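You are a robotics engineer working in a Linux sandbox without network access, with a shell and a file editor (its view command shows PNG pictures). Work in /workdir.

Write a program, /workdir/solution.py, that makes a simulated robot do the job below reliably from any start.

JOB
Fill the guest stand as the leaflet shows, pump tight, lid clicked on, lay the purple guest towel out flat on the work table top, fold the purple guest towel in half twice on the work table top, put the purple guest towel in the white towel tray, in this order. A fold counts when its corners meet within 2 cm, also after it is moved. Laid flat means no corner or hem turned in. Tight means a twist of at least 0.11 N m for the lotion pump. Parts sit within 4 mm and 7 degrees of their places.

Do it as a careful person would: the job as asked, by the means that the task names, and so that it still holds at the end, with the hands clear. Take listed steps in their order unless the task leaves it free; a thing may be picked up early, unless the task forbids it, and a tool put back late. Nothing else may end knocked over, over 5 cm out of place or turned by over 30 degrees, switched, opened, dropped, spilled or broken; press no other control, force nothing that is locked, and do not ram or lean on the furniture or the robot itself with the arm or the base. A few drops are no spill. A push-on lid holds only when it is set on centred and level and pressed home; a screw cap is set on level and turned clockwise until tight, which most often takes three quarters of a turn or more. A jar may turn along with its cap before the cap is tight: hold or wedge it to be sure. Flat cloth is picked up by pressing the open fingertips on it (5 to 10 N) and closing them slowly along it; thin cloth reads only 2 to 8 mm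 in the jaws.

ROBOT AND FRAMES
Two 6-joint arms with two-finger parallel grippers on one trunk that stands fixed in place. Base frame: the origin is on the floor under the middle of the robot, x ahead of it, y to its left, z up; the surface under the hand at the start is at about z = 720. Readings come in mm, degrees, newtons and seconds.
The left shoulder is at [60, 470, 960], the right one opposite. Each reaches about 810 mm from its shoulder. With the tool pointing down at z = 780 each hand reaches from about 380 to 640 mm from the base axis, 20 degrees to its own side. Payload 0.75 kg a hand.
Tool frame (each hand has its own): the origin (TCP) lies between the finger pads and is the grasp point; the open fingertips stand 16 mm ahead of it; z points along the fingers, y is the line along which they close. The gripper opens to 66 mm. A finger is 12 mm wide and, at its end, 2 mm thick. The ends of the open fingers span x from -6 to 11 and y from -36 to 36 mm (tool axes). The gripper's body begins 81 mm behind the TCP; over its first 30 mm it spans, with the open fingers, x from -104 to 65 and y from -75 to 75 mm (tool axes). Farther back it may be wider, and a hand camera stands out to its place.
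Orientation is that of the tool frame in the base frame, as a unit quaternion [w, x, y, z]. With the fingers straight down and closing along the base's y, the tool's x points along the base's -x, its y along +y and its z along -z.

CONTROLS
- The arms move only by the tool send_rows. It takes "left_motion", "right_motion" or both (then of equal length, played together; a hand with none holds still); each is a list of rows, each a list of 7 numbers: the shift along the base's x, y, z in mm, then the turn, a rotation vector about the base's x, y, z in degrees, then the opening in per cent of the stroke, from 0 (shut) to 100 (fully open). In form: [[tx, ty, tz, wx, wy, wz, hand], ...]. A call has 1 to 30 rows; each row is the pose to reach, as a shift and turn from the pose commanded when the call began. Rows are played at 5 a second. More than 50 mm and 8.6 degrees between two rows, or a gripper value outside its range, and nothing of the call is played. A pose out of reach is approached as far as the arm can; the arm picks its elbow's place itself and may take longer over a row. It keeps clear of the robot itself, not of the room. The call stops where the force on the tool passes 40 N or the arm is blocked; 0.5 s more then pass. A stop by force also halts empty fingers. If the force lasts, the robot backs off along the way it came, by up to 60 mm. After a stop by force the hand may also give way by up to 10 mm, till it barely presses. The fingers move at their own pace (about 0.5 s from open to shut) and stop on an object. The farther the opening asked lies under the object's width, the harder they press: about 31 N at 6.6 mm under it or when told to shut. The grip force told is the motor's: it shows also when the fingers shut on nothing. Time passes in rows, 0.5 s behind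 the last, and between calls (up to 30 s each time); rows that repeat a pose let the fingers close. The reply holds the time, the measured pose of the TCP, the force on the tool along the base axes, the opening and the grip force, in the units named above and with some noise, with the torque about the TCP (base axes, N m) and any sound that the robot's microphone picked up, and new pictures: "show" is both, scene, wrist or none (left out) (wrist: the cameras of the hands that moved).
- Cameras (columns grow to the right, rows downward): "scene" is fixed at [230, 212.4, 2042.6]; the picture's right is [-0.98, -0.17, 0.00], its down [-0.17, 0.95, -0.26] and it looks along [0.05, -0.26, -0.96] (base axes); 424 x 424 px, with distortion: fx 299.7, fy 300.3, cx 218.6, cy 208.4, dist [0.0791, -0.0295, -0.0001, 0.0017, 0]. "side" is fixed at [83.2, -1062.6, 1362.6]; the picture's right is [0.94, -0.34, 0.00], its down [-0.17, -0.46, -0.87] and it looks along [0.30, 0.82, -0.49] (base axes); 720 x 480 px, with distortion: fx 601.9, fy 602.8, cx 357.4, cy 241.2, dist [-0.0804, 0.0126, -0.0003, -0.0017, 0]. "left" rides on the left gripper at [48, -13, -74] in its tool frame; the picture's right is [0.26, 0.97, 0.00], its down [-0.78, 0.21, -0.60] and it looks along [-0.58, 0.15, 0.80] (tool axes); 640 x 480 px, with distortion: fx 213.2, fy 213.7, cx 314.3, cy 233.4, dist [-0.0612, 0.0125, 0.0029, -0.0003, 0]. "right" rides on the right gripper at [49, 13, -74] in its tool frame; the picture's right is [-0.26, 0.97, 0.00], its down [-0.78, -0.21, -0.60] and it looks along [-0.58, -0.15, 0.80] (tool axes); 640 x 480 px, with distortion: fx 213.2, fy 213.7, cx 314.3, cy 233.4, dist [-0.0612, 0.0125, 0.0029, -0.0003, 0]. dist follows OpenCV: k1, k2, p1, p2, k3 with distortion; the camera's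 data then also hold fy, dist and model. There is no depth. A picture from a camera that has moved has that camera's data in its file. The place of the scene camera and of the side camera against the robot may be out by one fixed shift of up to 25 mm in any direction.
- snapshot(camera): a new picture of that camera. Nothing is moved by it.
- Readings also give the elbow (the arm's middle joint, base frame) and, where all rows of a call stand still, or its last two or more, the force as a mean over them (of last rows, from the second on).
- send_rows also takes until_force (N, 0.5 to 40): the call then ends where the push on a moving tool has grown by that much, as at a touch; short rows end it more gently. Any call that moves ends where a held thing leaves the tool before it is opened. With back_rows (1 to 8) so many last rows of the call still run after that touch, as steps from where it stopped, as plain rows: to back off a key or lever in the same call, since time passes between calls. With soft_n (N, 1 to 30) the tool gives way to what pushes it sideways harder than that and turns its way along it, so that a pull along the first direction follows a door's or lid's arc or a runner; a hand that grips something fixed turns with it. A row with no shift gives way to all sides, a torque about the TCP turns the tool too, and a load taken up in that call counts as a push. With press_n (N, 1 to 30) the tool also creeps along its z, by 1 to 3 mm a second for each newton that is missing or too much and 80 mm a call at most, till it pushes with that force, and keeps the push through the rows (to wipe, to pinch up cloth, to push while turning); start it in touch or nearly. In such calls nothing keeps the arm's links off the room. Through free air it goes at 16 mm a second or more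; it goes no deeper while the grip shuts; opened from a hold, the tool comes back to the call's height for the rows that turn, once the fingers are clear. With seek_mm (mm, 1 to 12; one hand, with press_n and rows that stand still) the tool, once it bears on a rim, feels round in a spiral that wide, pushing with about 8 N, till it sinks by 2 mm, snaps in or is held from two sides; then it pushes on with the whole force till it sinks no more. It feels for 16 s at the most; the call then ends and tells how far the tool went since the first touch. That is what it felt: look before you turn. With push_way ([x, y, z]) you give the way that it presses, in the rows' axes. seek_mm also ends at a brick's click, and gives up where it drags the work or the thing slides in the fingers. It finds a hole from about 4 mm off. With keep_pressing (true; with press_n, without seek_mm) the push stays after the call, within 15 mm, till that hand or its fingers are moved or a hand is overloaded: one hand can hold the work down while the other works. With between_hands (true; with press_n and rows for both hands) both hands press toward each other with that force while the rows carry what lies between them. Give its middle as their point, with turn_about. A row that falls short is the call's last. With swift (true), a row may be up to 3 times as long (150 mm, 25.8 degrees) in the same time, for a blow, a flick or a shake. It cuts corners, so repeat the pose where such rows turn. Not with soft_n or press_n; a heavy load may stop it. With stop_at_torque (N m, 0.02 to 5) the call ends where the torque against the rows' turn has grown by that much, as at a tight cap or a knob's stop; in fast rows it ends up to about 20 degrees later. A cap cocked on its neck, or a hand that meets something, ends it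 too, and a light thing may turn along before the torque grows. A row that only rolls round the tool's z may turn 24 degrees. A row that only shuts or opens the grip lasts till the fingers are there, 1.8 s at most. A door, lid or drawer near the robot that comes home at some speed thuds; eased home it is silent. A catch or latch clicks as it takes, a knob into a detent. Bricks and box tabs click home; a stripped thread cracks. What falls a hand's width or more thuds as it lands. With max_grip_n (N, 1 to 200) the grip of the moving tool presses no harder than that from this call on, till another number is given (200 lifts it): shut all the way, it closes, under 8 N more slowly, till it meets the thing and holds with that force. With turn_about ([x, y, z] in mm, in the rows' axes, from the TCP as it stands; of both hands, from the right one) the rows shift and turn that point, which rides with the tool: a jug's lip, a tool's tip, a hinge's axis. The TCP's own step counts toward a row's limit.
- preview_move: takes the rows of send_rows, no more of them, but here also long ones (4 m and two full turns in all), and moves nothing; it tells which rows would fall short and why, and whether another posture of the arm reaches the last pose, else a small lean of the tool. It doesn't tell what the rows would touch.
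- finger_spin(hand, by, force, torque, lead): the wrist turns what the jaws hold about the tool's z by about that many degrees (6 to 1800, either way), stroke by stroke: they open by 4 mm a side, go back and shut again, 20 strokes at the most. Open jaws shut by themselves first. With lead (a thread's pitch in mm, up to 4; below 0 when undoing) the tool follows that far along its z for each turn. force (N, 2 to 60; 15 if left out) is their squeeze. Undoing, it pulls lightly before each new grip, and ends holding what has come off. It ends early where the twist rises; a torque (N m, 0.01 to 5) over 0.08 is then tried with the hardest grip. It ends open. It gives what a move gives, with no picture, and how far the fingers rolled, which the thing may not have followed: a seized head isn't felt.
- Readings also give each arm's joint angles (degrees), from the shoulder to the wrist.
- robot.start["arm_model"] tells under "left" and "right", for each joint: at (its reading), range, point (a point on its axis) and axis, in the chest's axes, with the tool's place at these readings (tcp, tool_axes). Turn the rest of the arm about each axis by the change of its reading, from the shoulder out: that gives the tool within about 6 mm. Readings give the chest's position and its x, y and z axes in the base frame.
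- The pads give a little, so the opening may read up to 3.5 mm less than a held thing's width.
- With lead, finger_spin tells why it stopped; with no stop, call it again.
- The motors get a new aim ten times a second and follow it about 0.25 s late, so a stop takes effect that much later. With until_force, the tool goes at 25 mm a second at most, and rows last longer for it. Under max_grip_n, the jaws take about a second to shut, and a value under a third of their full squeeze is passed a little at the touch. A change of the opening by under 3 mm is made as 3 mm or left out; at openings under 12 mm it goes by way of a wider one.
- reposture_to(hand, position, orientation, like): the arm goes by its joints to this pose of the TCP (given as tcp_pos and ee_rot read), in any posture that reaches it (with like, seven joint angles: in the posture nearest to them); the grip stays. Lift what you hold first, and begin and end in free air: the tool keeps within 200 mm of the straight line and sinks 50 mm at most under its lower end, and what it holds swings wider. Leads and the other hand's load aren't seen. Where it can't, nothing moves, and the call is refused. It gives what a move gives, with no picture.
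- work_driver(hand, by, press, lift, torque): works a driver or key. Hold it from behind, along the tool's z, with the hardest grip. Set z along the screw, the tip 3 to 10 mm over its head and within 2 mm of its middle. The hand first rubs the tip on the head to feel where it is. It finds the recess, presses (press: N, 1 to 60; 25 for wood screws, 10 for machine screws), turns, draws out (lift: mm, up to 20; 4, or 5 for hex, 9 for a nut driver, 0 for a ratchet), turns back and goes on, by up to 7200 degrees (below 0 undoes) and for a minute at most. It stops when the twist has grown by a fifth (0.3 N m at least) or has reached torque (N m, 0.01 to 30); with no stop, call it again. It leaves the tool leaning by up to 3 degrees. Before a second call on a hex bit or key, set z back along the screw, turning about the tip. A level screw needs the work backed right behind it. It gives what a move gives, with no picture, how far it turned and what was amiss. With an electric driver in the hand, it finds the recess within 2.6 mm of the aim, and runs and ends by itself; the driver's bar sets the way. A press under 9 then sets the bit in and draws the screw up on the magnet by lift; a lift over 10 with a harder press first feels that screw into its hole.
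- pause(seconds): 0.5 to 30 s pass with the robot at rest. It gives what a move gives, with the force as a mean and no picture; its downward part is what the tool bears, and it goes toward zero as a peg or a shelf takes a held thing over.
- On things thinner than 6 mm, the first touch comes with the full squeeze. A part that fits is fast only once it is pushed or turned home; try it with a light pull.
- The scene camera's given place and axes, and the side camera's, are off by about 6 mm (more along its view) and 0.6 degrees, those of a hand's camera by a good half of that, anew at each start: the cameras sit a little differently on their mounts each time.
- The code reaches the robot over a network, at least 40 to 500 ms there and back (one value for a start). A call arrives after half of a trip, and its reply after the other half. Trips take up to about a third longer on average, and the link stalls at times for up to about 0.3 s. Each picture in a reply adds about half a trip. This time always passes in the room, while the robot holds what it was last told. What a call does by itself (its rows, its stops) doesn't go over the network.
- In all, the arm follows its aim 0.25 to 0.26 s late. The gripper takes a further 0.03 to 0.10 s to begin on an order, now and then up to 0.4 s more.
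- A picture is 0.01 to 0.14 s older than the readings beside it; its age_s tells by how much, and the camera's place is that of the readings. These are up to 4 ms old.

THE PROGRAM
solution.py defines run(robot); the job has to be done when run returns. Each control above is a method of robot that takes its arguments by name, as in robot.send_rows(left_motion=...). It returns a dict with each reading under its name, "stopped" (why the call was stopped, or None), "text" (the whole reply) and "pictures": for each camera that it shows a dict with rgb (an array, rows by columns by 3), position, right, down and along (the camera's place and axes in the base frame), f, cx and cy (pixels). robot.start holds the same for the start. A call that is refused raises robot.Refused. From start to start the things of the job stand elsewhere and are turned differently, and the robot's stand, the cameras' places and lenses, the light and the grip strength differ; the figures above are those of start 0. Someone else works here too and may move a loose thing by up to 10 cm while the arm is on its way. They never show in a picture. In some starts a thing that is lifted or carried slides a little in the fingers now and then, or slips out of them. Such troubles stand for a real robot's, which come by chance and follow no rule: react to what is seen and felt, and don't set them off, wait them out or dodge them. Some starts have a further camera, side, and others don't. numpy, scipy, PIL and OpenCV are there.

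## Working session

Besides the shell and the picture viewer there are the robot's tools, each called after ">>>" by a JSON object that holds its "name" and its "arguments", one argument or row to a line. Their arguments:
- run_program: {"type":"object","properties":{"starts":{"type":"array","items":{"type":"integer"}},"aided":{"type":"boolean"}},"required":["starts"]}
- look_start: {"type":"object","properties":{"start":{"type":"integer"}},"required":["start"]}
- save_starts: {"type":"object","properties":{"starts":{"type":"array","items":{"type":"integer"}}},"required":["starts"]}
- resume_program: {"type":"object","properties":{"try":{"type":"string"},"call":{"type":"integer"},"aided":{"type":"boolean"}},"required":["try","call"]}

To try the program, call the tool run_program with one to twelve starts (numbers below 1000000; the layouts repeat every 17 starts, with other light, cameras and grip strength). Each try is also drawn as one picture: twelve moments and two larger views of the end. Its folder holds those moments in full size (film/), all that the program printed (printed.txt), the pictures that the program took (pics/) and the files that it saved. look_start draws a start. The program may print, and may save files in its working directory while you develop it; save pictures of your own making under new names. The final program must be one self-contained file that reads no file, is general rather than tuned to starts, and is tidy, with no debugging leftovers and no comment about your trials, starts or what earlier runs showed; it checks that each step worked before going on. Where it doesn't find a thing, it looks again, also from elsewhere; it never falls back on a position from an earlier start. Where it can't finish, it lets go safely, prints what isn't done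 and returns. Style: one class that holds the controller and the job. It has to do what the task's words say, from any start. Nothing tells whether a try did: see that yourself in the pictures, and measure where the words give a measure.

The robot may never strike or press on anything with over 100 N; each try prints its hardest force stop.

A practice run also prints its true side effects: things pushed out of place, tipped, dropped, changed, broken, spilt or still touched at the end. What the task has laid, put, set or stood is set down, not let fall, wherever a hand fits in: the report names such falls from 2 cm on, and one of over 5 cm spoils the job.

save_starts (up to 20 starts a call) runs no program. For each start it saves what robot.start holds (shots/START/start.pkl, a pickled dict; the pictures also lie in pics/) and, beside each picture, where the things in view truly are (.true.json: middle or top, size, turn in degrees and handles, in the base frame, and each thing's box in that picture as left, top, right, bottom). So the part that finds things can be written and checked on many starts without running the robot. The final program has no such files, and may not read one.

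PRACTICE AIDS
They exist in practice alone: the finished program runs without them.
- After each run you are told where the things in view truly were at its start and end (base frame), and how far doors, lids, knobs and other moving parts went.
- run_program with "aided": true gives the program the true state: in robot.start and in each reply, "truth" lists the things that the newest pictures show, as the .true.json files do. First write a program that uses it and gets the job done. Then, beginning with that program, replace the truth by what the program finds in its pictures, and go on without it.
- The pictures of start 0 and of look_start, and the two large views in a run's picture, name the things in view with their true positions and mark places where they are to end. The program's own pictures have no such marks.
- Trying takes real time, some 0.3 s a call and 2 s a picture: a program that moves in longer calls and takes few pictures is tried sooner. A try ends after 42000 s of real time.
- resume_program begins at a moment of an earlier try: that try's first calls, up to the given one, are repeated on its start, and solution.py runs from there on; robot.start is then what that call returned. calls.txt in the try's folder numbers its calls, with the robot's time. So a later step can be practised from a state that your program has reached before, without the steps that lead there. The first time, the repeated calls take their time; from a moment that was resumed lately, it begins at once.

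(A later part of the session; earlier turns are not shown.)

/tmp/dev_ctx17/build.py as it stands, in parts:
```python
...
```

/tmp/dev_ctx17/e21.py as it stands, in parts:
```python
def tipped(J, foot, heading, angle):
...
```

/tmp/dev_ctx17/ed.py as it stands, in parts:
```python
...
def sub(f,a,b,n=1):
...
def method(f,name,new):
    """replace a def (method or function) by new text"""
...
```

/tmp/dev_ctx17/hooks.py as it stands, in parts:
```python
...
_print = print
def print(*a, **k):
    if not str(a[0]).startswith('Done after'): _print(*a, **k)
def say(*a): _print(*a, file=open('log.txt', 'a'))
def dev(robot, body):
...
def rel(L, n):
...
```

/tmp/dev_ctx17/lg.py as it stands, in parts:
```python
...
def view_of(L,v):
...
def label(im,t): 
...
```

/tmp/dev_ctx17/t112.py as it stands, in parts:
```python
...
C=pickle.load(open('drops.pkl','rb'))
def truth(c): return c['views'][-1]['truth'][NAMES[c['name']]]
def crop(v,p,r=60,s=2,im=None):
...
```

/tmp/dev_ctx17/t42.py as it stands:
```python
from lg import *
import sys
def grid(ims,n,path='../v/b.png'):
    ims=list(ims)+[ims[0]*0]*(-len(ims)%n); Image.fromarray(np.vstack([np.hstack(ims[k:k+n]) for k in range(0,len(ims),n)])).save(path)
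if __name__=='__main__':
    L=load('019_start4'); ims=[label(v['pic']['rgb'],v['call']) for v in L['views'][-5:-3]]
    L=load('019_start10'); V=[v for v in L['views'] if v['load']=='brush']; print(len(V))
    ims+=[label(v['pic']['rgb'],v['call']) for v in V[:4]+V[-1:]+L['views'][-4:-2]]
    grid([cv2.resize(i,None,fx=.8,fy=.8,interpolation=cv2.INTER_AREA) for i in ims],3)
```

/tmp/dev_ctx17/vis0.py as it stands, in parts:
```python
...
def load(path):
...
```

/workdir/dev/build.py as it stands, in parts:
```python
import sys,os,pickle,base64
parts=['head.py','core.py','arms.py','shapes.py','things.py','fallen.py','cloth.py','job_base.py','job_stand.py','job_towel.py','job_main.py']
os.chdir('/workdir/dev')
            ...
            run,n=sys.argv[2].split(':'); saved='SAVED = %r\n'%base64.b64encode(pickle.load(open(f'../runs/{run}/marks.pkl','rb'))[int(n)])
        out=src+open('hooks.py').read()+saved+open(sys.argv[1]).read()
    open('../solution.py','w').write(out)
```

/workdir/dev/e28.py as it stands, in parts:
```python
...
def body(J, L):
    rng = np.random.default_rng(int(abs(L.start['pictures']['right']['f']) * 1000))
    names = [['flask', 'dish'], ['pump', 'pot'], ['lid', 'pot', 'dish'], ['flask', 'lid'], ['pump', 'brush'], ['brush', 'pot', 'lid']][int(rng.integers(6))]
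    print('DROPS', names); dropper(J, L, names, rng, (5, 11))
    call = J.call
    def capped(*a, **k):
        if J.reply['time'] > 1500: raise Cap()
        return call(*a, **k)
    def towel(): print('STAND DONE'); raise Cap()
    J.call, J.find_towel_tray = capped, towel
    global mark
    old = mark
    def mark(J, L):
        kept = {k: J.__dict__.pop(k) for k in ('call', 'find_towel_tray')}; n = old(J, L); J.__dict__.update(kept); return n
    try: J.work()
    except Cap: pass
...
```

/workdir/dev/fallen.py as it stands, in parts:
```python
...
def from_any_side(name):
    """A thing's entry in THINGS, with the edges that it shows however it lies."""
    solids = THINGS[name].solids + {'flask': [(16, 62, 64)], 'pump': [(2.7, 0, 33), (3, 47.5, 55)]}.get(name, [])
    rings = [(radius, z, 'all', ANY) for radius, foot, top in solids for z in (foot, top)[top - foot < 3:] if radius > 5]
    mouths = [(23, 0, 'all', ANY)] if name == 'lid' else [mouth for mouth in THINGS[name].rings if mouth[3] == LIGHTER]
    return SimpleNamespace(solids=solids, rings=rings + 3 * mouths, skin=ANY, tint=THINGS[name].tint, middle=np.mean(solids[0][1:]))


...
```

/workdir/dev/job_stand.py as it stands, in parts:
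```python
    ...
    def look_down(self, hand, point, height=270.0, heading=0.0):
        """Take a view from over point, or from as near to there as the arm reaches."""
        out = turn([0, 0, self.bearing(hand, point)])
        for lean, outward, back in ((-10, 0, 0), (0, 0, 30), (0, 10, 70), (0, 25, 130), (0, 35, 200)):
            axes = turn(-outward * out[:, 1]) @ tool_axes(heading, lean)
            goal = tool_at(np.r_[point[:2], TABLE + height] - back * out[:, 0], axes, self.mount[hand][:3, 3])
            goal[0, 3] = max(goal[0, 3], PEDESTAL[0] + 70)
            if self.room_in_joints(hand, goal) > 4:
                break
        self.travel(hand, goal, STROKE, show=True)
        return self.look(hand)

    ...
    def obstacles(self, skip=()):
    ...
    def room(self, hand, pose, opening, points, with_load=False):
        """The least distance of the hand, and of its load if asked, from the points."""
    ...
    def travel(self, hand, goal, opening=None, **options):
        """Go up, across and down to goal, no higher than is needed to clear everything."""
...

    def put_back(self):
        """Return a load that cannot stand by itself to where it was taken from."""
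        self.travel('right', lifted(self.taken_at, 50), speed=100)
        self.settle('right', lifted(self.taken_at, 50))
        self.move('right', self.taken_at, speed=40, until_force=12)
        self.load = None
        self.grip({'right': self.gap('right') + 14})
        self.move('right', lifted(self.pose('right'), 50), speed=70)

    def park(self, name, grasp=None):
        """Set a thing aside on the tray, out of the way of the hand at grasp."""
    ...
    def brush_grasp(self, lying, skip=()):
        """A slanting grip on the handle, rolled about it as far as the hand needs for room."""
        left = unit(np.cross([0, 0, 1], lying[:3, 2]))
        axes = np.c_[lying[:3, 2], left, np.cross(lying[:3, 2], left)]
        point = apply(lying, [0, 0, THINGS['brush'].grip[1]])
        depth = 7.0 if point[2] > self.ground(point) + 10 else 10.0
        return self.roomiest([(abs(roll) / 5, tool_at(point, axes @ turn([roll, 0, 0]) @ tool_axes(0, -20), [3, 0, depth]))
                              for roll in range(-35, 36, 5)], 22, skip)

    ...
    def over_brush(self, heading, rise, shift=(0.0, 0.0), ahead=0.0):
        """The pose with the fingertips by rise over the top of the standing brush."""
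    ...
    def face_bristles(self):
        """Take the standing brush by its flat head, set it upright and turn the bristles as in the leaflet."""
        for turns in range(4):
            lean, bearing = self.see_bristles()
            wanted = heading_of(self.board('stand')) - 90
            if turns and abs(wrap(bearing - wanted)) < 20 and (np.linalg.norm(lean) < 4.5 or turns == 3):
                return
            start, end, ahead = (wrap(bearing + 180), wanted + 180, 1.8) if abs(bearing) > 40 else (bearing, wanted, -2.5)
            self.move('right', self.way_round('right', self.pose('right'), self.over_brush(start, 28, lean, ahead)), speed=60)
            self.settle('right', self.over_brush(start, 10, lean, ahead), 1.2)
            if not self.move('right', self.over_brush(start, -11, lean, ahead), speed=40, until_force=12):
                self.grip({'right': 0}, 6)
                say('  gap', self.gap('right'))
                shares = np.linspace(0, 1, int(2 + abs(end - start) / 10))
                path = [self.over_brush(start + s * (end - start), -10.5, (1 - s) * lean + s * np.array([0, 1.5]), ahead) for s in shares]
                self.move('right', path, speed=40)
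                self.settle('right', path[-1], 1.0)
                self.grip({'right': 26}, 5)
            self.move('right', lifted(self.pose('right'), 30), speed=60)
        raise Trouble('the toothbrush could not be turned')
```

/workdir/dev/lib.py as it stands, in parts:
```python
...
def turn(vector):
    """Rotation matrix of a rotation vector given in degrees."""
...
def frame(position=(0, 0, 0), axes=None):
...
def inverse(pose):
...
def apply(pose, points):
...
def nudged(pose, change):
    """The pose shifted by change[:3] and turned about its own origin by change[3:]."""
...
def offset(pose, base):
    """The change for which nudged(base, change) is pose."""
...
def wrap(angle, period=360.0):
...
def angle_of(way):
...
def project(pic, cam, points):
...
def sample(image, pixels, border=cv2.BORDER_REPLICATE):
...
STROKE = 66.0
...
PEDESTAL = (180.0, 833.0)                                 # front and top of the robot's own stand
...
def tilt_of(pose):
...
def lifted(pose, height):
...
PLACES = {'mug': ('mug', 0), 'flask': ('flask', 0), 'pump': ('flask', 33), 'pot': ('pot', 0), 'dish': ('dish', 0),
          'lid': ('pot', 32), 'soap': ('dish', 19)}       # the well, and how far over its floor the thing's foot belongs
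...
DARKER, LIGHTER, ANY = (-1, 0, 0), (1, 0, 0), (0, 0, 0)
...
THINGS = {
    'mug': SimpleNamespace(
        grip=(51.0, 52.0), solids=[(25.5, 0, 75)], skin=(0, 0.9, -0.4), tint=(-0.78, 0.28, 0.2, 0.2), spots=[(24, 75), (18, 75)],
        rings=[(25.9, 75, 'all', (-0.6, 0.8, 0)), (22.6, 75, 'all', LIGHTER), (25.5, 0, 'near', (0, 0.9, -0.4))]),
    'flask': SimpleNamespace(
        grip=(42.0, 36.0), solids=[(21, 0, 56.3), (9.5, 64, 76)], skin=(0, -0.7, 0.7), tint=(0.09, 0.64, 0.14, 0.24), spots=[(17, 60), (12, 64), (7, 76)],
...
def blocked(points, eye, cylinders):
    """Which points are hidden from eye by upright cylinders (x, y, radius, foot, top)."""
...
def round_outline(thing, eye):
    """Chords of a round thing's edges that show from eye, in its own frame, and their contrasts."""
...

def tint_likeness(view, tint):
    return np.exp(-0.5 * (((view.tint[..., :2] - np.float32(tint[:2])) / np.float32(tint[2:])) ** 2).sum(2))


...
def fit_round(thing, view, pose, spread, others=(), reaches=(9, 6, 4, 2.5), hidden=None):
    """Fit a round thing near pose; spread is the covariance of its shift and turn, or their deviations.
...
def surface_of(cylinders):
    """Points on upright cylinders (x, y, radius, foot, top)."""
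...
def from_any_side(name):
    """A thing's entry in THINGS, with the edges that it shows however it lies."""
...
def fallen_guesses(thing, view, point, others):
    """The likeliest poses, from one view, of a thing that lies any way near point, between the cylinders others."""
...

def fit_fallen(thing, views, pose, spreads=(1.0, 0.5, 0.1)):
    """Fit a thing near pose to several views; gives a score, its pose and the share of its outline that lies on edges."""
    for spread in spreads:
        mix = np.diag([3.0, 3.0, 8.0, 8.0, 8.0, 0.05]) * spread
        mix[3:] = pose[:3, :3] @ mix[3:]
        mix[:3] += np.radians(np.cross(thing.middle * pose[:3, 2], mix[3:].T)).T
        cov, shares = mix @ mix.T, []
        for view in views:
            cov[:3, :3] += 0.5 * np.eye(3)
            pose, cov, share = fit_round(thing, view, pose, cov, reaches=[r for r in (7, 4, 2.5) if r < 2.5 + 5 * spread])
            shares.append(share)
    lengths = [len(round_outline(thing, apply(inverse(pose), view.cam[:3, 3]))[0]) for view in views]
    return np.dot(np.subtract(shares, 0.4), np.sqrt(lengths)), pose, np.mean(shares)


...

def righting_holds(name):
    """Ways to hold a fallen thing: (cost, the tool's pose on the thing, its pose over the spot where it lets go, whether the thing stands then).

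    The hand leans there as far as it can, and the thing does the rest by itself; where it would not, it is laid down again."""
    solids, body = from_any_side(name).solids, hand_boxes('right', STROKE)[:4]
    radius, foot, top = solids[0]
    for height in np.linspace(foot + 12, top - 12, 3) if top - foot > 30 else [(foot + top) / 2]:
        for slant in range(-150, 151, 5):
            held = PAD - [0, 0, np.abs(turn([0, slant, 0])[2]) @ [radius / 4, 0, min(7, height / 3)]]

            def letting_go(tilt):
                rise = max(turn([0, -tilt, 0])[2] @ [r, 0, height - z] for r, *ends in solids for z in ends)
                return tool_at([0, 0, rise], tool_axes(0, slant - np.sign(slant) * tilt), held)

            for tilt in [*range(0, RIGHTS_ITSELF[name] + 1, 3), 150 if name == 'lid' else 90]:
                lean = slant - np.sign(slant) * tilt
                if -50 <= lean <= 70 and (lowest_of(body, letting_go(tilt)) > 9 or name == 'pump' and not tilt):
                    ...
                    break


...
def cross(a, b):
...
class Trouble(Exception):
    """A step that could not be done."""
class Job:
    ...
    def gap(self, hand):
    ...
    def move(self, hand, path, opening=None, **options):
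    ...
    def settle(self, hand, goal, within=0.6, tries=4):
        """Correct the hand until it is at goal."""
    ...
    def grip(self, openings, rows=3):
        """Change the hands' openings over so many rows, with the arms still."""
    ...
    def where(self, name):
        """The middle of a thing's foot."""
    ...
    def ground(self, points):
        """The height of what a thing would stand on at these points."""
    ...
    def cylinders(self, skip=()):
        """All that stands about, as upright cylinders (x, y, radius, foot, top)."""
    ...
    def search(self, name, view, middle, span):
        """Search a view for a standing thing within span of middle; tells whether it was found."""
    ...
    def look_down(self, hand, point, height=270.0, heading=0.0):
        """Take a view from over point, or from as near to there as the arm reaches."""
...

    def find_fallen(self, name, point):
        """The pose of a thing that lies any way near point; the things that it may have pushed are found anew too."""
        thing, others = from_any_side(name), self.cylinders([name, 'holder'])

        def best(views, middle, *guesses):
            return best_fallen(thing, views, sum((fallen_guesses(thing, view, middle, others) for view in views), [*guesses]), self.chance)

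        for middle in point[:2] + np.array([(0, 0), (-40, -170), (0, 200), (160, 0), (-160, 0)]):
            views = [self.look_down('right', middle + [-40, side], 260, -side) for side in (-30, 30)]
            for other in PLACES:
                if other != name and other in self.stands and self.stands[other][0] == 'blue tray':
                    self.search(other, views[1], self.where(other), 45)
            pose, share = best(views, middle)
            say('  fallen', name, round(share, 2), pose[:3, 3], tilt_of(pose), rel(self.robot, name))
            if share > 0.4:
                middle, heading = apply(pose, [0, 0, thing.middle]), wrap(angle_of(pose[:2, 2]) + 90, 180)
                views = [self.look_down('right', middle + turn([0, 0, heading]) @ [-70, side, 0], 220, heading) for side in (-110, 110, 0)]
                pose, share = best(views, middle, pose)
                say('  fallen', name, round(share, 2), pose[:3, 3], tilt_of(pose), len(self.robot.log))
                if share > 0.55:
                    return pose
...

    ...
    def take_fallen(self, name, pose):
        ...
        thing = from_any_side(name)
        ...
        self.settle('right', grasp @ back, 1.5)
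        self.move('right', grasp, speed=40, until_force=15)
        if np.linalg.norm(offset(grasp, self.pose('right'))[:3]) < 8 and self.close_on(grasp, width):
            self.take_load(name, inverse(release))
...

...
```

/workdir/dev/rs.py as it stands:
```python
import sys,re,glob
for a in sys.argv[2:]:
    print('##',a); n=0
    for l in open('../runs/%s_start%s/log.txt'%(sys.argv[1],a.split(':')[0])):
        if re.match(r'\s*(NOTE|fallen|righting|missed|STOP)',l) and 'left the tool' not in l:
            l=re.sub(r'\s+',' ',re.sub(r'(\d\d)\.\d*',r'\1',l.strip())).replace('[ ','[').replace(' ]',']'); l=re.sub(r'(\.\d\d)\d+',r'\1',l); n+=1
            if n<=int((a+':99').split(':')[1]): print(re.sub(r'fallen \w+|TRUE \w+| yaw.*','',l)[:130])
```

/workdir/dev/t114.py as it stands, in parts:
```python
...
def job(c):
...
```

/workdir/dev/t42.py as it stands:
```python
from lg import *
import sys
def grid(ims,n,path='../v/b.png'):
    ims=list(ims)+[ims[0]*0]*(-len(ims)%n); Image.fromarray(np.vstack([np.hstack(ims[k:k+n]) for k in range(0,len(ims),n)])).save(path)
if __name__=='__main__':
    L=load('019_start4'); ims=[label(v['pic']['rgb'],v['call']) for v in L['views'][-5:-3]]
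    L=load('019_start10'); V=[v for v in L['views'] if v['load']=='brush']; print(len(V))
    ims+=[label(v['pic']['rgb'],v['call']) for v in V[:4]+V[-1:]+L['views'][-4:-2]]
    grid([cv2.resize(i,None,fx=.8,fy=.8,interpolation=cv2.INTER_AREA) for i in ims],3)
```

View /workdir/v/b.png

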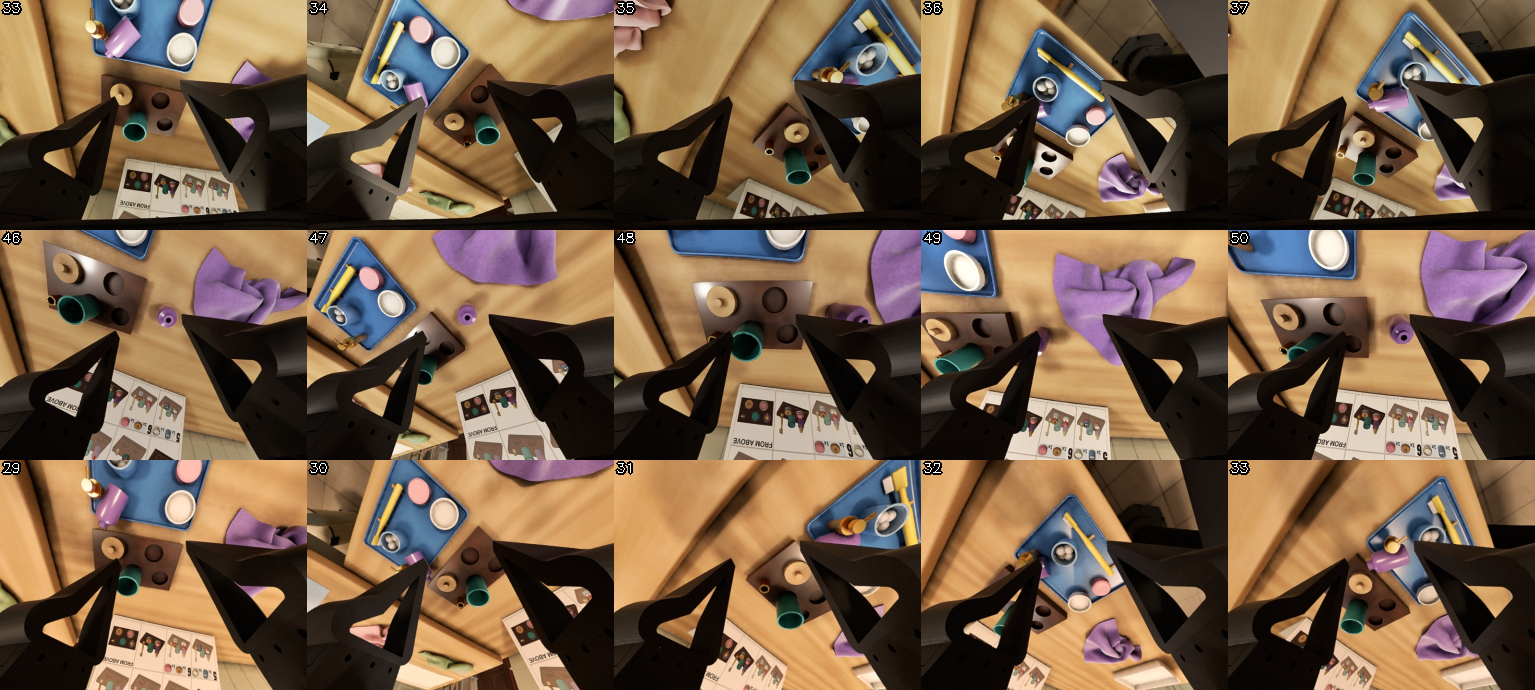

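```bash
cd /workdir/dev && cat > p.py <<'E'
from ed import *
s=open('fallen.py').read()
a,b=s.index('def fit_fallen'),s.index('def righting_holds')
s=s[:a]+'''def fit_fallen(thing, views, pose, others):
    """Fit a thing near pose to those views that show it; gives a score, its pose and the share of its outline that lies on edges."""
    middle = apply(pose, [[0, 0, thing.middle]])
    views = [view for view in views if not blocked(middle, view.cam[:3, 3], others)[0] and
             sample(1 - view.hidden, project(view.pic, view.cam, middle), cv2.BORDER_CONSTANT)[0]]
    if not views:
        return -np.inf, pose, 0.0
    for spread in (1.0, 0.5, 0.1):
        mix = np.diag([3.0, 3.0, 8.0, 8.0, 8.0, 0.05]) * spread
        mix[3:] = pose[:3, :3] @ mix[3:]
        mix[:3] += np.radians(np.cross(thing.middle * pose[:3, 2], mix[3:].T)).T
        cov, shares = mix @ mix.T, []
        for view in views:
            cov[:3, :3] += 0.5 * np.eye(3)
            pose, cov, share = fit_round(thing, view, pose, cov, others, [r for r in (7, 4, 2.5) if r < 2.5 + 5 * spread])
            shares.append(share)
    skin = apply(pose, surface_of([(0, 0, *np.add(thing.solids[0], [-2, 2, -2]))]))
    tint = np.mean([tint_likeness(sample(view.tint, project(view.pic, view.cam, skin)), thing.tint) for view in views])
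    shares = np.array(shares) * min(1.0, tint / 0.3)
    lengths = [len(round_outline(thing, apply(inverse(pose), view.cam[:3, 3]))[0]) for view in views]
    return np.dot(shares - 0.4, np.sqrt(lengths)), pose, shares.mean()


def best_fallen(thing, views, point, others, guesses, chance):
    """The pose that fits a thing near point best, and how well; good fits are also tried end for end, shifted and tipped."""
    guesses = sum((fallen_guesses(thing, view, point, others) for view in views), guesses)
    others = [cylinder for cylinder in others if np.linalg.norm(cylinder[:2] - point[:2]) < 200]
    fits, middle = [fit_fallen(thing, views, guess, others) for guess in guesses], frame([0, 0, thing.middle])
    for count in (3, 2, 1):
        for _, pose, _ in sorted(fits, key=lambda fit: -fit[0])[:count]:
            for change in [np.r_[0, 0, 0, 180 * pose[:3, 0]], *chance.normal(0, [4, 4, 10, 14, 14, 14], (12, 6))]:
                fits.append(fit_fallen(thing, chance.permutation(views), nudged(pose @ middle, change) @ inverse(middle), others))
    return max(fits, key=lambda fit: fit[0])[1:]


'''+s[b:]
open('fallen.py','w').write(s)
import re,glob
for f in ('things.py','fallen.py','shapes.py','cloth.py','job_towel.py','job_stand.py'):
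    s=open(f).read(); t=s.replace('def tint_likeness(view, tint):','def tint_likeness(seen, tint):').replace("(((view.tint[..., :2] - np.float32(tint[:2])) / np.float32(tint[2:])) ** 2).sum(2))","(((seen[..., :2] - np.float32(tint[:2])) / np.float32(tint[2:])) ** 2).sum(-1))").replace('tint_likeness(view, ','tint_likeness(view.tint, ')
    if s!=t: print(f); open(f,'w').write(t)
method('job_stand.py','find_fallen','''    def find_fallen(self, name, point):
        """The pose of a thing that lies any way near point; the things that it may have pushed are found anew too."""
        thing = from_any_side(name)
        for middle in point[:2] + np.array([(0, 0), (-40, -170), (0, 200), (160, 0), (-160, 0)]):
            views = [self.look_down('right', middle + [0, side], 260, -side / 2) for side in (-50, 50)]
            for other in PLACES:
                if other != name and other in self.stands and self.stands[other][0] == 'blue tray':
                    any(self.search(other, view, self.where(other), 45) for view in views)
            others = self.cylinders([name, 'holder'])
            pose, share = best_fallen(thing, views, middle, others, [], self.chance)
            say('  fallen', name, round(share, 2), pose[:3, 3], tilt_of(pose), rel(self.robot, name))
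            if share > 0.4:
                middle, heading = apply(pose, [0, 0, thing.middle]), wrap(angle_of(pose[:2, 2]) + 90, 180)
                views = [self.look_down('right', middle + turn([0, 0, heading]) @ [20, side, 0], 220, heading) for side in (-90, 0, 90)]
                pose, share = best_fallen(thing, views, middle, others, [pose, frame([*middle[:2], self.ground(middle)])], self.chance)
                say('  fallen', name, round(share, 2), pose[:3, 3], tilt_of(pose), len(self.robot.log))
                if share > 0.55:
                    return pose
        raise Trouble(f'the {name} was not found')
''')
sub('job_stand.py',"until_force=15)\n        if np.linalg.norm(offset(grasp","until_force=28)\n        if np.linalg.norm(offset(grasp")
E
PYTHONPATH=. python p.py && python build.py && grep -n "tint_likeness(" lib.py | cut -c1-150 && cat > t118.py <<'E'
from t114 import *
def fit(k):
    c=C[k]; J=job(c); V=[view_of(c,v) for v in c['views'][1:]]; th=from_any_side(c['name']); p=J.where(c['name']); t=time.time()
    pose,sh=best_fallen(th,V,p,J.cylinders([c['name'],'holder']),[],np.random.default_rng(0))
    skin = apply(pose, surface_of([(0, 0, *np.add(th.solids[0], [-2, 2, -2]))]))
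    tint = np.mean([tint_likeness(sample(view.tint, project(view.pic, view.cam, skin)), th.tint) for view in V])
    return '%d %s %d/%.0f %.2f t%.2f %.0fs'%(k,c['name'],truth(c)['tilt'],tilt_of(pose),sh,tint,time.time()-t)
if __name__=='__main__':
    ks=[k for k,c in sorted(enumerate(C),key=lambda x:x[1]['name']) if (truth(c)['tilt']>3 or k%3==0) and c['name']!='brush']
    with Pool(2) as P: print(' | '.join(P.map(fit,ks)))
E
OMP_NUM_THREADS=1 python t118.py
```

```text
things.py
fallen.py
508:def tint_likeness(seen, tint):
517:    return sample(tint_likeness(view.tint, thing.tint), pixels)[shown].sum() / max(shown.sum(), 6)
530:    colour = np.prod(mean_at(tint_likeness(view.tint, thing.tint), feet, spots), axis=0).sum(1)
551:    votes = sample((tint_likeness(view.tint, THINGS['brush'].tint) - 0.4) * (1 - view.hidden), pixels, cv2.BORDER_CONSTANT)
664:    colour = cv2.blur(sample(tint_likeness(view.tint, thing.tint), pixels) * shown, (11, 11)).clip(0, 0.4)
697:    tint = np.mean([tint_likeness(sample(view.tint, project(view.pic, view.cam, skin)), thing.tint) for view in views])
26 dish 45/42 0.83 t0.74 6s | 31 dish 56/56 0.78 t0.85 7s | 43 dish 39/38 0.94 t0.94 7s | 49 dish 38/38 0.88 t0.91 7s | 57 dish 0/1 0.82 t0.86 7s | 63 dish 37/37 0.91 t0.84 7s | 77 dish 47/46 0.83 t0.77 7s | 1 flask 32/31 0.70 t0.67 6s | 8 flask 90/90 0.73 t0.76 6s | 16 flask 91/90 0.73 t0.77 6s | 23 flask 91/89 0.76 t0.67 5s | 29 flask 90/90 0.76 t0.73 6s | 34 flask 82/75 0.68 t0.74 6s | 40 flask 91/89 0.74 t0.71 7s | 46 flask 91/91 0.76 t0.63 6s | 52 flask 89/89 0.80 t0.74 6s | 60 flask 90/88 0.80 t0.75 6s | 66 flask 119/117 0.82 t0.70 5s | 74 flask 90/91 0.79 t0.51 6s | 3 lid 12/11 0.92 t0.91 6s | 10 lid 148/147 0.93 t0.62 7s | 18 lid 131/131 0.87 t0.60 6s | 24 lid 0/1 0.92 t0.62 5s | 54 lid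 14/94 0.82 t0.62 5s | 68 lid 141/141 0.94 t0.62 6s | 75 lid 0/1 0.95 t0.79 6s | 0 mug 0/1 0.96 t0.40 6s | 15 mug 0/1 0.87 t0.37 6s | 33 mug 0/1 0.97 t0.38 6s | 39 mug 0/0 0.96 t0.36 6s | 45 mug 0/1 0.88 t0.33 6s | 51 mug 0/1 0.86 t0.32 6s | 12 pot 0/0 0.98 t0.74 6s | 25 pot 90/84 0.70 t0.81 4s | 30 pot 0/0 0.97 t0.68 6s | 36 pot 0/0 0.98 t0.59 6s | 42 pot 90/87 0.80 t0.60 6s | 56 pot 90/88 0.91 t0.89 6s | 62 pot 90/87 0.85 t0.87 6s | 76 pot 90/90 0.84 t0.84 6s | 79 pot 29/28 0.98 t0.55 6s | 2 pump 84/86 0.78 t0.49 6s | 9 pump 0/2 0.85 t0.61 5s | 53 pump 80/81 0.81 t0.53 5s | 6 soap 0/173 0.90 t0.73 4s | 14 soap 180/7 0.94 t0.94 4s | 21 soap 0/176 0.94 t0.84 4s | 27 soap 0/176 0.91 t0.87 4s | 72 soap 0/2 0.74 t0.50 3s | 78 soap 0/174 0.93 t0.66 4s
```

```bash
cd /workdir/dev && for s in 0 1 3 6 10 12 13; do python rs.py 063 $s | awk '/DROP dish/{f=1} f||/##/' ; done; python rs.py 063 0:12 6:12; grep -n "bristles\|gap" ../runs/063_start10/log.txt | cut -c1-150 | head -20
```

```text
## 0
NOTE DROP dish 7 272
 1.0 [417 -333 732] 6.90  [-88 58 8.] tilt 5
 0.81 [419 -334 731] 3.33 281
STOP 311 stopped in row 5 (right hand): it sank and bears again, or is held from two sides; the commanded pose is now the measured
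## 1
NOTE DROP dish 7 322
 0.91 [402 -351 728] 12  [-109 36 1.] tilt 14
 0.66 [403 -351 729] 13 331
righting True 9 5 14 0.99 [-0.1 -0.2 0.6] 332
 0.99 [497 -227 719] 4.32  [-12 161 0.] tilt 0
 0.72 [497 -225 720] 1.97 349
STOP 375 stopped in row 5 (right hand): it sank and bears again, or is held from two sides; the commanded pose is now the measured
## 3
NOTE DROP dish 7 434
 1.0 [420 -287 730] 5.38  [-87 58 8.] tilt 5
 0.81 [420 -288 730] 3.67 443
STOP 473 stopped in row 5 (right hand): it sank and bears again, or is held from two sides; the commanded pose is now the measured
## 6
NOTE DROP dish 7 224
 1.0 [470 -325 731] 6.35  [-88 66 8.] tilt 5
 0.81 [471 -326 730] 4.19 233
STOP 261 stopped in row 5 (right hand): it sank and bears again, or is held from two sides; the commanded pose is now the measured
## 10
NOTE DROP dish 7 338
 0.97 [478 -326 726] 18  [-100 73 -3.] tilt 19
 0.84 [478 -327 727] 18 347
righting True 9 10 177 1.0 [-0. 0.5 -0.5] 348
 0.99 [573 -231 718] 9.55  [-10 165 0.] tilt 0
 0.98 [569 -233 719] 2.64 366
STOP 395 stopped in row 5 (right hand): it sank and bears again, or is held from two sides; the commanded pose is now the measured
## 12
NOTE DROP dish 7 303
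 0.81 [422 -325 728] 24  [-104 65 -3.] tilt 24
 0.75 [425 -325 729] 23 312
righting True 14 10 176 1.0 [0.5 0.2 -1.] 313
 1.0 [532 -226 719] 1.99  [-6. 167 0.] tilt 0
 0.83 [531 -224 720] 2.83 330
STOP 354 stopped in row 5 (right hand): it sank and bears again, or is held from two sides; the commanded pose is now the measured
## 13
NOTE DROP dish 7 336
 1.0 [362 -423 732] 8.86  [-93 62 8.] tilt 7
 0.55 [363 -425 732] 7.32 345
 0.59 [429 -532 751] 158  [-93 62 8.] tilt 7
 0.84 [364 -423 731] 6.73 350
righting True 4 10 1 0.97 [-0.4 -0.2 0.] 351
 1.0 [453 -325 720] 1.75  [-8. 163 0.] tilt 0
 0.76 [451 -325 720] 0.31 367
STOP 386 stopped in row 6 (right hand): the force on the tool changed by as much as was asked; the commanded pose now lies on the 
STOP 393 stopped in row 5 (right hand): it sank and bears again, or is held from two sides; the commanded pose is now the measured
## 0:12
NOTE DROP flask 10 25
 0.73 [401 -347 740] 54  [-75 37 -3.] tilt 56
 0.72 [444 -360 778] 127 34
righting False 18 20 -16 0.54 [0.4 1.1 -0.9] 35
 0.72 [470 -197 734] 82  [-13 174 -8.] tilt 90
 0.62 [511 -234 742] 90 51
righting True 46 45 -41 0.45 [1.9 -1.5 -1.3] 52
 0.84 [502 -228 795] 179  [-9. 167 0.] tilt 179
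 0.74 [502 -228 796] 179 68
righting False 45 45 -176 0.86 [0.5 1.4 -0.7] 70
 0.77 [491 -225 735] 86  [15 158 -7.] tilt 90
 0.66 [490 -224 741] 90 88
## 6:12
NOTE DROP flask 10 19
 0.76 [455 -363 733] 45  [-78 30 -6.] tilt 47
 0.65 [455 -363 735] 45 28
righting True 3 45 3 0.75 [2.1 0.2 -0.9] 29
 0.65 [566 -237 720] 12  [-8. 167 0.] tilt 0
 0.65 [590 -323 745] 175 44
NOTE there is no room for the hand 44 134
STOP 132 stopped in row 6 (right hand): the torque grew by the amount asked; the commanded pose is now the measured one ['stopped 
NOTE DROP dish 7 224
 1.0 [470 -325 731] 6.35  [-88 66 8.] tilt 5
 0.81 [471 -326 730] 4.19 233
STOP 261 stopped in row 5 (right hand): it sank and bears again, or is held from two sides; the commanded pose is now the measured
146:== turn the bristles (268) 682.5
147:  bristles [-1.8  1. ] 81.5 0.94527495 TRUE brush [ 35. -70.  10.] tilt 0 yaw 88.0
149:  bristles [-3.  1.] 79.0 0.9263675 TRUE brush [ 35. -70.  10.] tilt 0 yaw 88.0
151:  bristles [-1.8 -0.2] 80.25 0.9268286 TRUE brush [ 35. -70.  10.] tilt 0 yaw 88.0
153:  bristles [-1.8  0.2] 80.25 0.93097615 TRUE brush [ 35. -70.  10.] tilt 0 yaw 88.0
156:  bristles [-3.8  0. ] 76.5 0.9411173 TRUE brush [ 35. -70.  10.] tilt 0 yaw 88.0
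158:  bristles [-3.2  0.2] 79.0 0.93684304 TRUE brush [ 35. -70.  10.] tilt 0 yaw 88.0
159:  gap 3.8
160:  bristles [-1.8  1.5] -81.5 0.7988771 TRUE brush [ 35. -77.  10.] tilt 0 yaw -87.0
```

```bash
cd /workdir/dev && cat > t119.py <<'E'
from t114 import *
import glob
if not os.path.exists('drops2.pkl'):
    cases=[]
    for d in sorted(glob.glob('../runs/063_*')):
        L=load(d[8:]); seen=set()
        for l in open(d+'/log.txt'):
            if l.startswith('  fallen flask') and 'TRUE' not in l:
                b=int(l.split()[-1]); V=[v for v in L['views'] if v['call']<=b][-5:]; V=[V[0],V[1],V[4]]; t=V[-1]['truth']['lotion flask']; key=(t['tilt']//10,t['centre'][1]//80)
                if key not in seen and np.linalg.norm(V[-1]['cam'][:2,3]-t['centre'][:2])<110: seen.add(key); cases.append(dict(run=d[8:],name='flask',views=V,table=L['table'],mount=L['mount']))
    pickle.dump(cases,open('drops2.pkl','wb'))
D=pickle.load(open('drops2.pkl','rb'))+[c for c in C if c['name']=='flask']
def fit(k):
    c=D[k]; J=job(c); V=[view_of(c,v) for v in c['views'][-3:]]; th=from_any_side(c['name']); p=np.array(truth(c)['centre'])
    pose,sh=best_fallen(th,V,p,J.cylinders([c['name'],'holder']),[frame([*p[:2],J.ground(p)])],np.random.default_rng(0))
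    return '%d %d/%.0f %.2f%s'%(k,truth(c)['tilt'],tilt_of(pose),sh,' XX'*int(abs(truth(c)['tilt']-tilt_of(pose))>6))
if __name__=='__main__':
    with Pool(2) as P: print(' | '.join(P.map(fit,range(len(D)))))
E
OMP_NUM_THREADS=1 python t119.py; sed -n 147,152p ../runs/063_start10/log.txt | cut -c1-100; python - <<'E'
from t42 import *
L=load('063_start10')
for k in range(269,296):
    e=L['log'][k]; r=e['reply']; print(k+1,r['right_tcp_pos'],r['right_force'],r['right_opening'],bool(r['stopped'])) if r['stopped'] or L['log'][k+1]['reply']['stopped'] else 0
E
```

```text
0 56/55 0.73 | 1 90/90 0.75 | 2 179/180 0.82 | 3 0/6 0.60 | 4 91/90 0.80 | 5 90/88 0.73 | 6 0/15 0.56 XX | 7 57/55 0.72 | 8 0/177 0.73 XX | 9 90/85 0.66 | 10 57/56 0.78 | 11 0/2 0.65 | 12 90/86 0.69 | 13 90/88 0.77 | 14 90/87 0.59 | 15 0/169 0.63 XX | 16 90/88 0.65 | 17 81/99 0.56 XX | 18 91/90 0.75 | 19 0/4 0.64 | 20 81/77 0.65 | 21 0/0 0.67 | 22 90/88 0.63 | 23 97/96 0.84 | 24 0/2 0.65 | 25 90/85 0.68 | 26 58/57 0.74 | 27 0/0 0.69 | 28 90/90 0.71 | 29 90/92 0.82 | 30 0/0 0.69 | 31 47/46 0.74 | 32 0/0 0.66 | 33 90/91 0.81 | 34 90/89 0.76 | 35 90/86 0.66 | 36 0/0 0.55 | 37 32/31 0.71 | 38 90/90 0.73 | 39 91/89 0.73 | 40 91/89 0.77 | 41 90/89 0.76 | 42 82/80 0.72 | 43 91/90 0.74 | 44 91/91 0.77 | 45 89/89 0.80 | 46 90/91 0.80 | 47 119/117 0.84 | 48 90/91 0.79
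  bristles [-1.8  1. ] 81.5 0.94527495 TRUE brush [ 35. -70.  10.] tilt 0 yaw 88.0
  STOP 273 stopped in row 3 (right hand): the force on the tool changed by as much as was asked; the
  bristles [-3.  1.] 79.0 0.9263675 TRUE brush [ 35. -70.  10.] tilt 0 yaw 88.0
  STOP 278 stopped in row 3 (right hand): the force on the tool changed by as much as was asked; the
  bristles [-1.8 -0.2] 80.25 0.9268286 TRUE brush [ 35. -70.  10.] tilt 0 yaw 88.0
  STOP 285 stopped in row 3 (right hand): the force on the tool changed by as much as was asked; the
272 [627.6, -467.9, 912.0] [-6.1, 0.7, -2.8] 29.4 False
273 [627.3, -468.1, 906.9] [-2.8, -0.4, -1.5] 29.4 True
277 [624.6, -465.8, 912.1] [-2.2, -1.1, -1.0] 29.4 False
278 [624.5, -465.8, 908.7] [3.0, 0.4, 0.6] 29.4 True
284 [627.2, -468.8, 913.4] [-0.2, 0.3, 0.1] 29.4 False
285 [627.1, -468.5, 907.5] [12.6, -0.5, 1.8] 29.4 True
292 [626.8, -469.3, 910.6] [10.5, -0.8, 1.1] 29.4 False
293 [626.8, -469.2, 903.6] [12.9, -0.9, 2.6] 29.4 True
```

```bash
cd /workdir/dev && cat > t120.py <<'E'
from t119 import *
ims=[]
for k in (3,6,8,15,36,0,17,25):
    c=D[k]; v=c['views'][0]; ims.append(label(crop(v,truth(c)['centre'],45,4),k))
grid(ims,4)
E
python t120.py
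```

```text
(no output)
```

View /workdir/v/b.png

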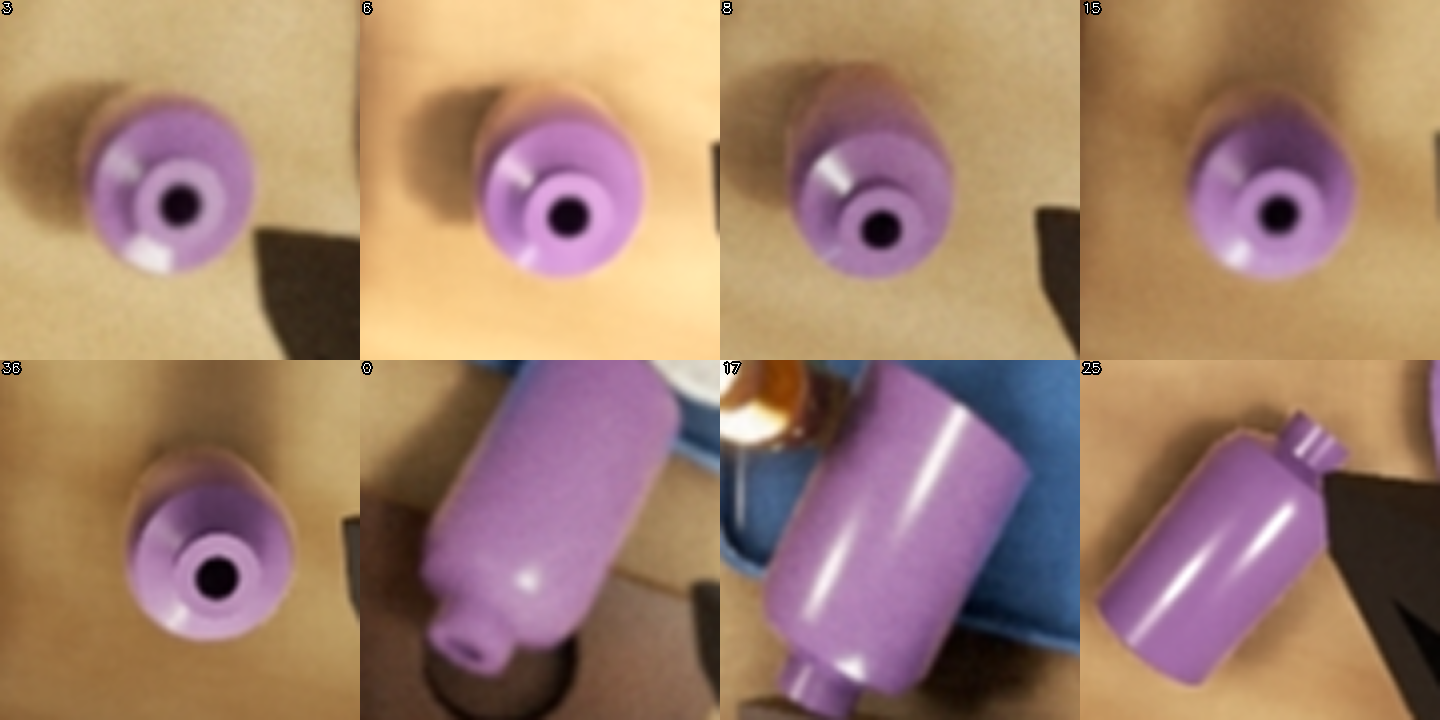

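```bash
cd /workdir/dev && cat > p.py <<'E'
from ed import *
sub('fallen.py',"{'flask': [(16, 62, 64)], 'pump': [(2.7, 0, 33), (3, 47.5, 55)]}.get(name, [])","[(2.7, 0, 33), (3, 47.5, 55)] * (name == 'pump')")
sub('job_stand.py','''            if not self.move('right', self.over_brush(start, -11, lean, ahead), speed=40, until_force=12):
''','''            self.move('right', self.over_brush(start, -11, lean, ahead), speed=30)
            if self.pose('right')[2, 3] < self.over_brush(start, -6)[2, 3]:
''')
E
PYTHONPATH=. python p.py && python build.py && OMP_NUM_THREADS=1 python t119.py; grep -c "changed by as much" ../runs/061_*/log.txt | cut -d: -f2 | paste -s
```

```text
0 56/55 0.77 | 1 90/90 0.68 | 2 179/179 0.82 | 3 0/0 0.67 | 4 91/90 0.74 | 5 90/91 0.72 | 6 0/0 0.74 | 7 57/55 0.75 | 8 0/1 0.68 | 9 90/90 0.66 | 10 57/56 0.83 | 11 0/1 0.80 | 12 90/89 0.74 | 13 90/89 0.68 | 14 90/91 0.52 | 15 0/2 0.60 | 16 90/89 0.63 | 17 81/105 0.60 XX | 18 91/90 0.67 | 19 0/1 0.77 | 20 81/107 0.58 XX | 21 0/0 0.79 | 22 90/87 0.60 | 23 97/96 0.77 | 24 0/1 0.77 | 25 90/85 0.67 | 26 58/57 0.80 | 27 0/0 0.84 | 28 90/84 0.68 | 29 90/90 0.75 | 30 0/0 0.84 | 31 47/46 0.81 | 32 0/1 0.80 | 33 90/91 0.76 | 34 90/90 0.76 | 35 90/92 0.73 | 36 0/1 0.64 | 37 32/31 0.82 | 38 90/90 0.72 | 39 91/90 0.70 | 40 91/92 0.74 | 41 90/89 0.71 | 42 82/81 0.71 | 43 91/90 0.72 | 44 91/103 0.68 XX | 45 89/89 0.75 | 46 90/91 0.78 | 47 119/127 0.71 XX | 48 90/91 0.72
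0	0	1	1	0	0	0	4	1	0	0	0
```

```bash
cd /workdir/dev && cat > p.py <<'E'
from ed import *
sub('fallen.py',"    rings = [(radius, z, 'all', ANY) for radius, foot, top in solids for z in (foot, top)[top - foot < 3:] if radius > 5]\n",
"    rings = [(radius, z, 'far' if (name, z) == ('flask', solids[0][2]) else 'all', ANY) for radius, *ends in THINGS[name].solids for z in ends]\n")
E
PYTHONPATH=. python p.py && python build.py && OMP_NUM_THREADS=1 python t119.py
```

```text
0 56/55 0.83 | 1 90/90 0.72 | 2 179/176 0.88 | 3 0/17 0.67 XX | 4 91/90 0.80 | 5 90/88 0.76 | 6 0/0 0.77 | 7 57/56 0.79 | 8 0/2 0.69 | 9 90/89 0.70 | 10 57/56 0.88 | 11 0/1 0.82 | 12 90/90 0.85 | 13 90/89 0.75 | 14 90/87 0.55 | 15 0/9 0.65 XX | 16 90/88 0.69 | 17 81/82 0.79 | 18 91/82 0.69 XX | 19 0/1 0.80 | 20 81/77 0.68 | 21 0/0 0.81 | 22 90/90 0.65 | 23 97/96 0.83 | 24 0/0 0.78 | 25 90/87 0.74 | 26 58/57 0.86 | 27 0/0 0.85 | 28 90/84 0.75 | 29 90/90 0.80 | 30 0/2 0.86 | 31 47/46 0.88 | 32 0/0 0.82 | 33 90/91 0.79 | 34 90/87 0.82 | 35 90/86 0.76 | 36 0/0 0.66 | 37 32/31 0.87 | 38 90/90 0.76 | 39 91/91 0.76 | 40 91/92 0.81 | 41 90/90 0.80 | 42 82/81 0.79 | 43 91/90 0.77 | 44 91/91 0.78 | 45 89/89 0.82 | 46 90/91 0.84 | 47 119/118 0.88 | 48 90/87 0.78
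```

```bash
cd /workdir/dev && cat > p.py <<'E'
from ed import *
sub('job_stand.py','''            goal[0, 3] = max(goal[0, 3], PEDESTAL[0] + 70)
''','''            goal[0, 3] = max(goal[0, 3], PEDESTAL[0] + 70)
            while self.room(hand, goal, STROKE, self.obstacles()) < 15:
                goal = lifted(goal, 10)
''')
sub('job_stand.py',"for roll in range(-35, 36, 5)], 22, skip)","for roll in range(-45, 46, 5)], 22, skip, squeeze=5)")
method('job_stand.py','put_back','''    def put_back(self):
        """Return a load that cannot stand by itself to where it was taken from, also if it has shifted in the fingers since."""
        goal = self.taken_at @ self.as_taken @ inverse(self.in_hand)
        self.travel('right', lifted(goal, 50), speed=100)
        self.settle('right', lifted(goal, 50))
        self.move('right', goal, speed=40, until_force=12)
        self.load = None
        self.grip({'right': self.gap('right') + 14})
        self.move('right', lifted(self.pose('right'), 50), speed=70)
''')
sub('e28.py',"int(abs(L.start['pictures']['right']['f']) * 1000)","int(L.start['pictures']['right']['rgb'].sum())")
sub('e28.py',"[['flask', 'dish'], ['pump', 'pot'], ['lid', 'pot', 'dish'], ['flask', 'lid'], ['pump', 'brush'], ['brush', 'pot', 'lid']][int(rng.integers(6))]","[['pump', 'brush', 'pot'], ['flask', 'lid', 'pot'], ['pump', 'lid', 'brush'], ['lid', 'brush', 'pot']][int(rng.integers(4))]")
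sub('hooks.py',"if not str(a[0]).startswith('Done after')","if not str(a[0]).startswith('Done after') and 'left the tool' not in str(a[0])")
sub('hooks.py',"_print(*a, **k)\ndef say","_print(*[str(x)[:110] for x in a], **k)\ndef say")
E
PYTHONPATH=. python p.py && python build.py e28.py && python dry.py 4 2>&1 | tail -5 | cut -c1-300
```

```text
4 349 brush:p17,j4=86 | pot:L8 | dish:clr-2 | lid:L7
```

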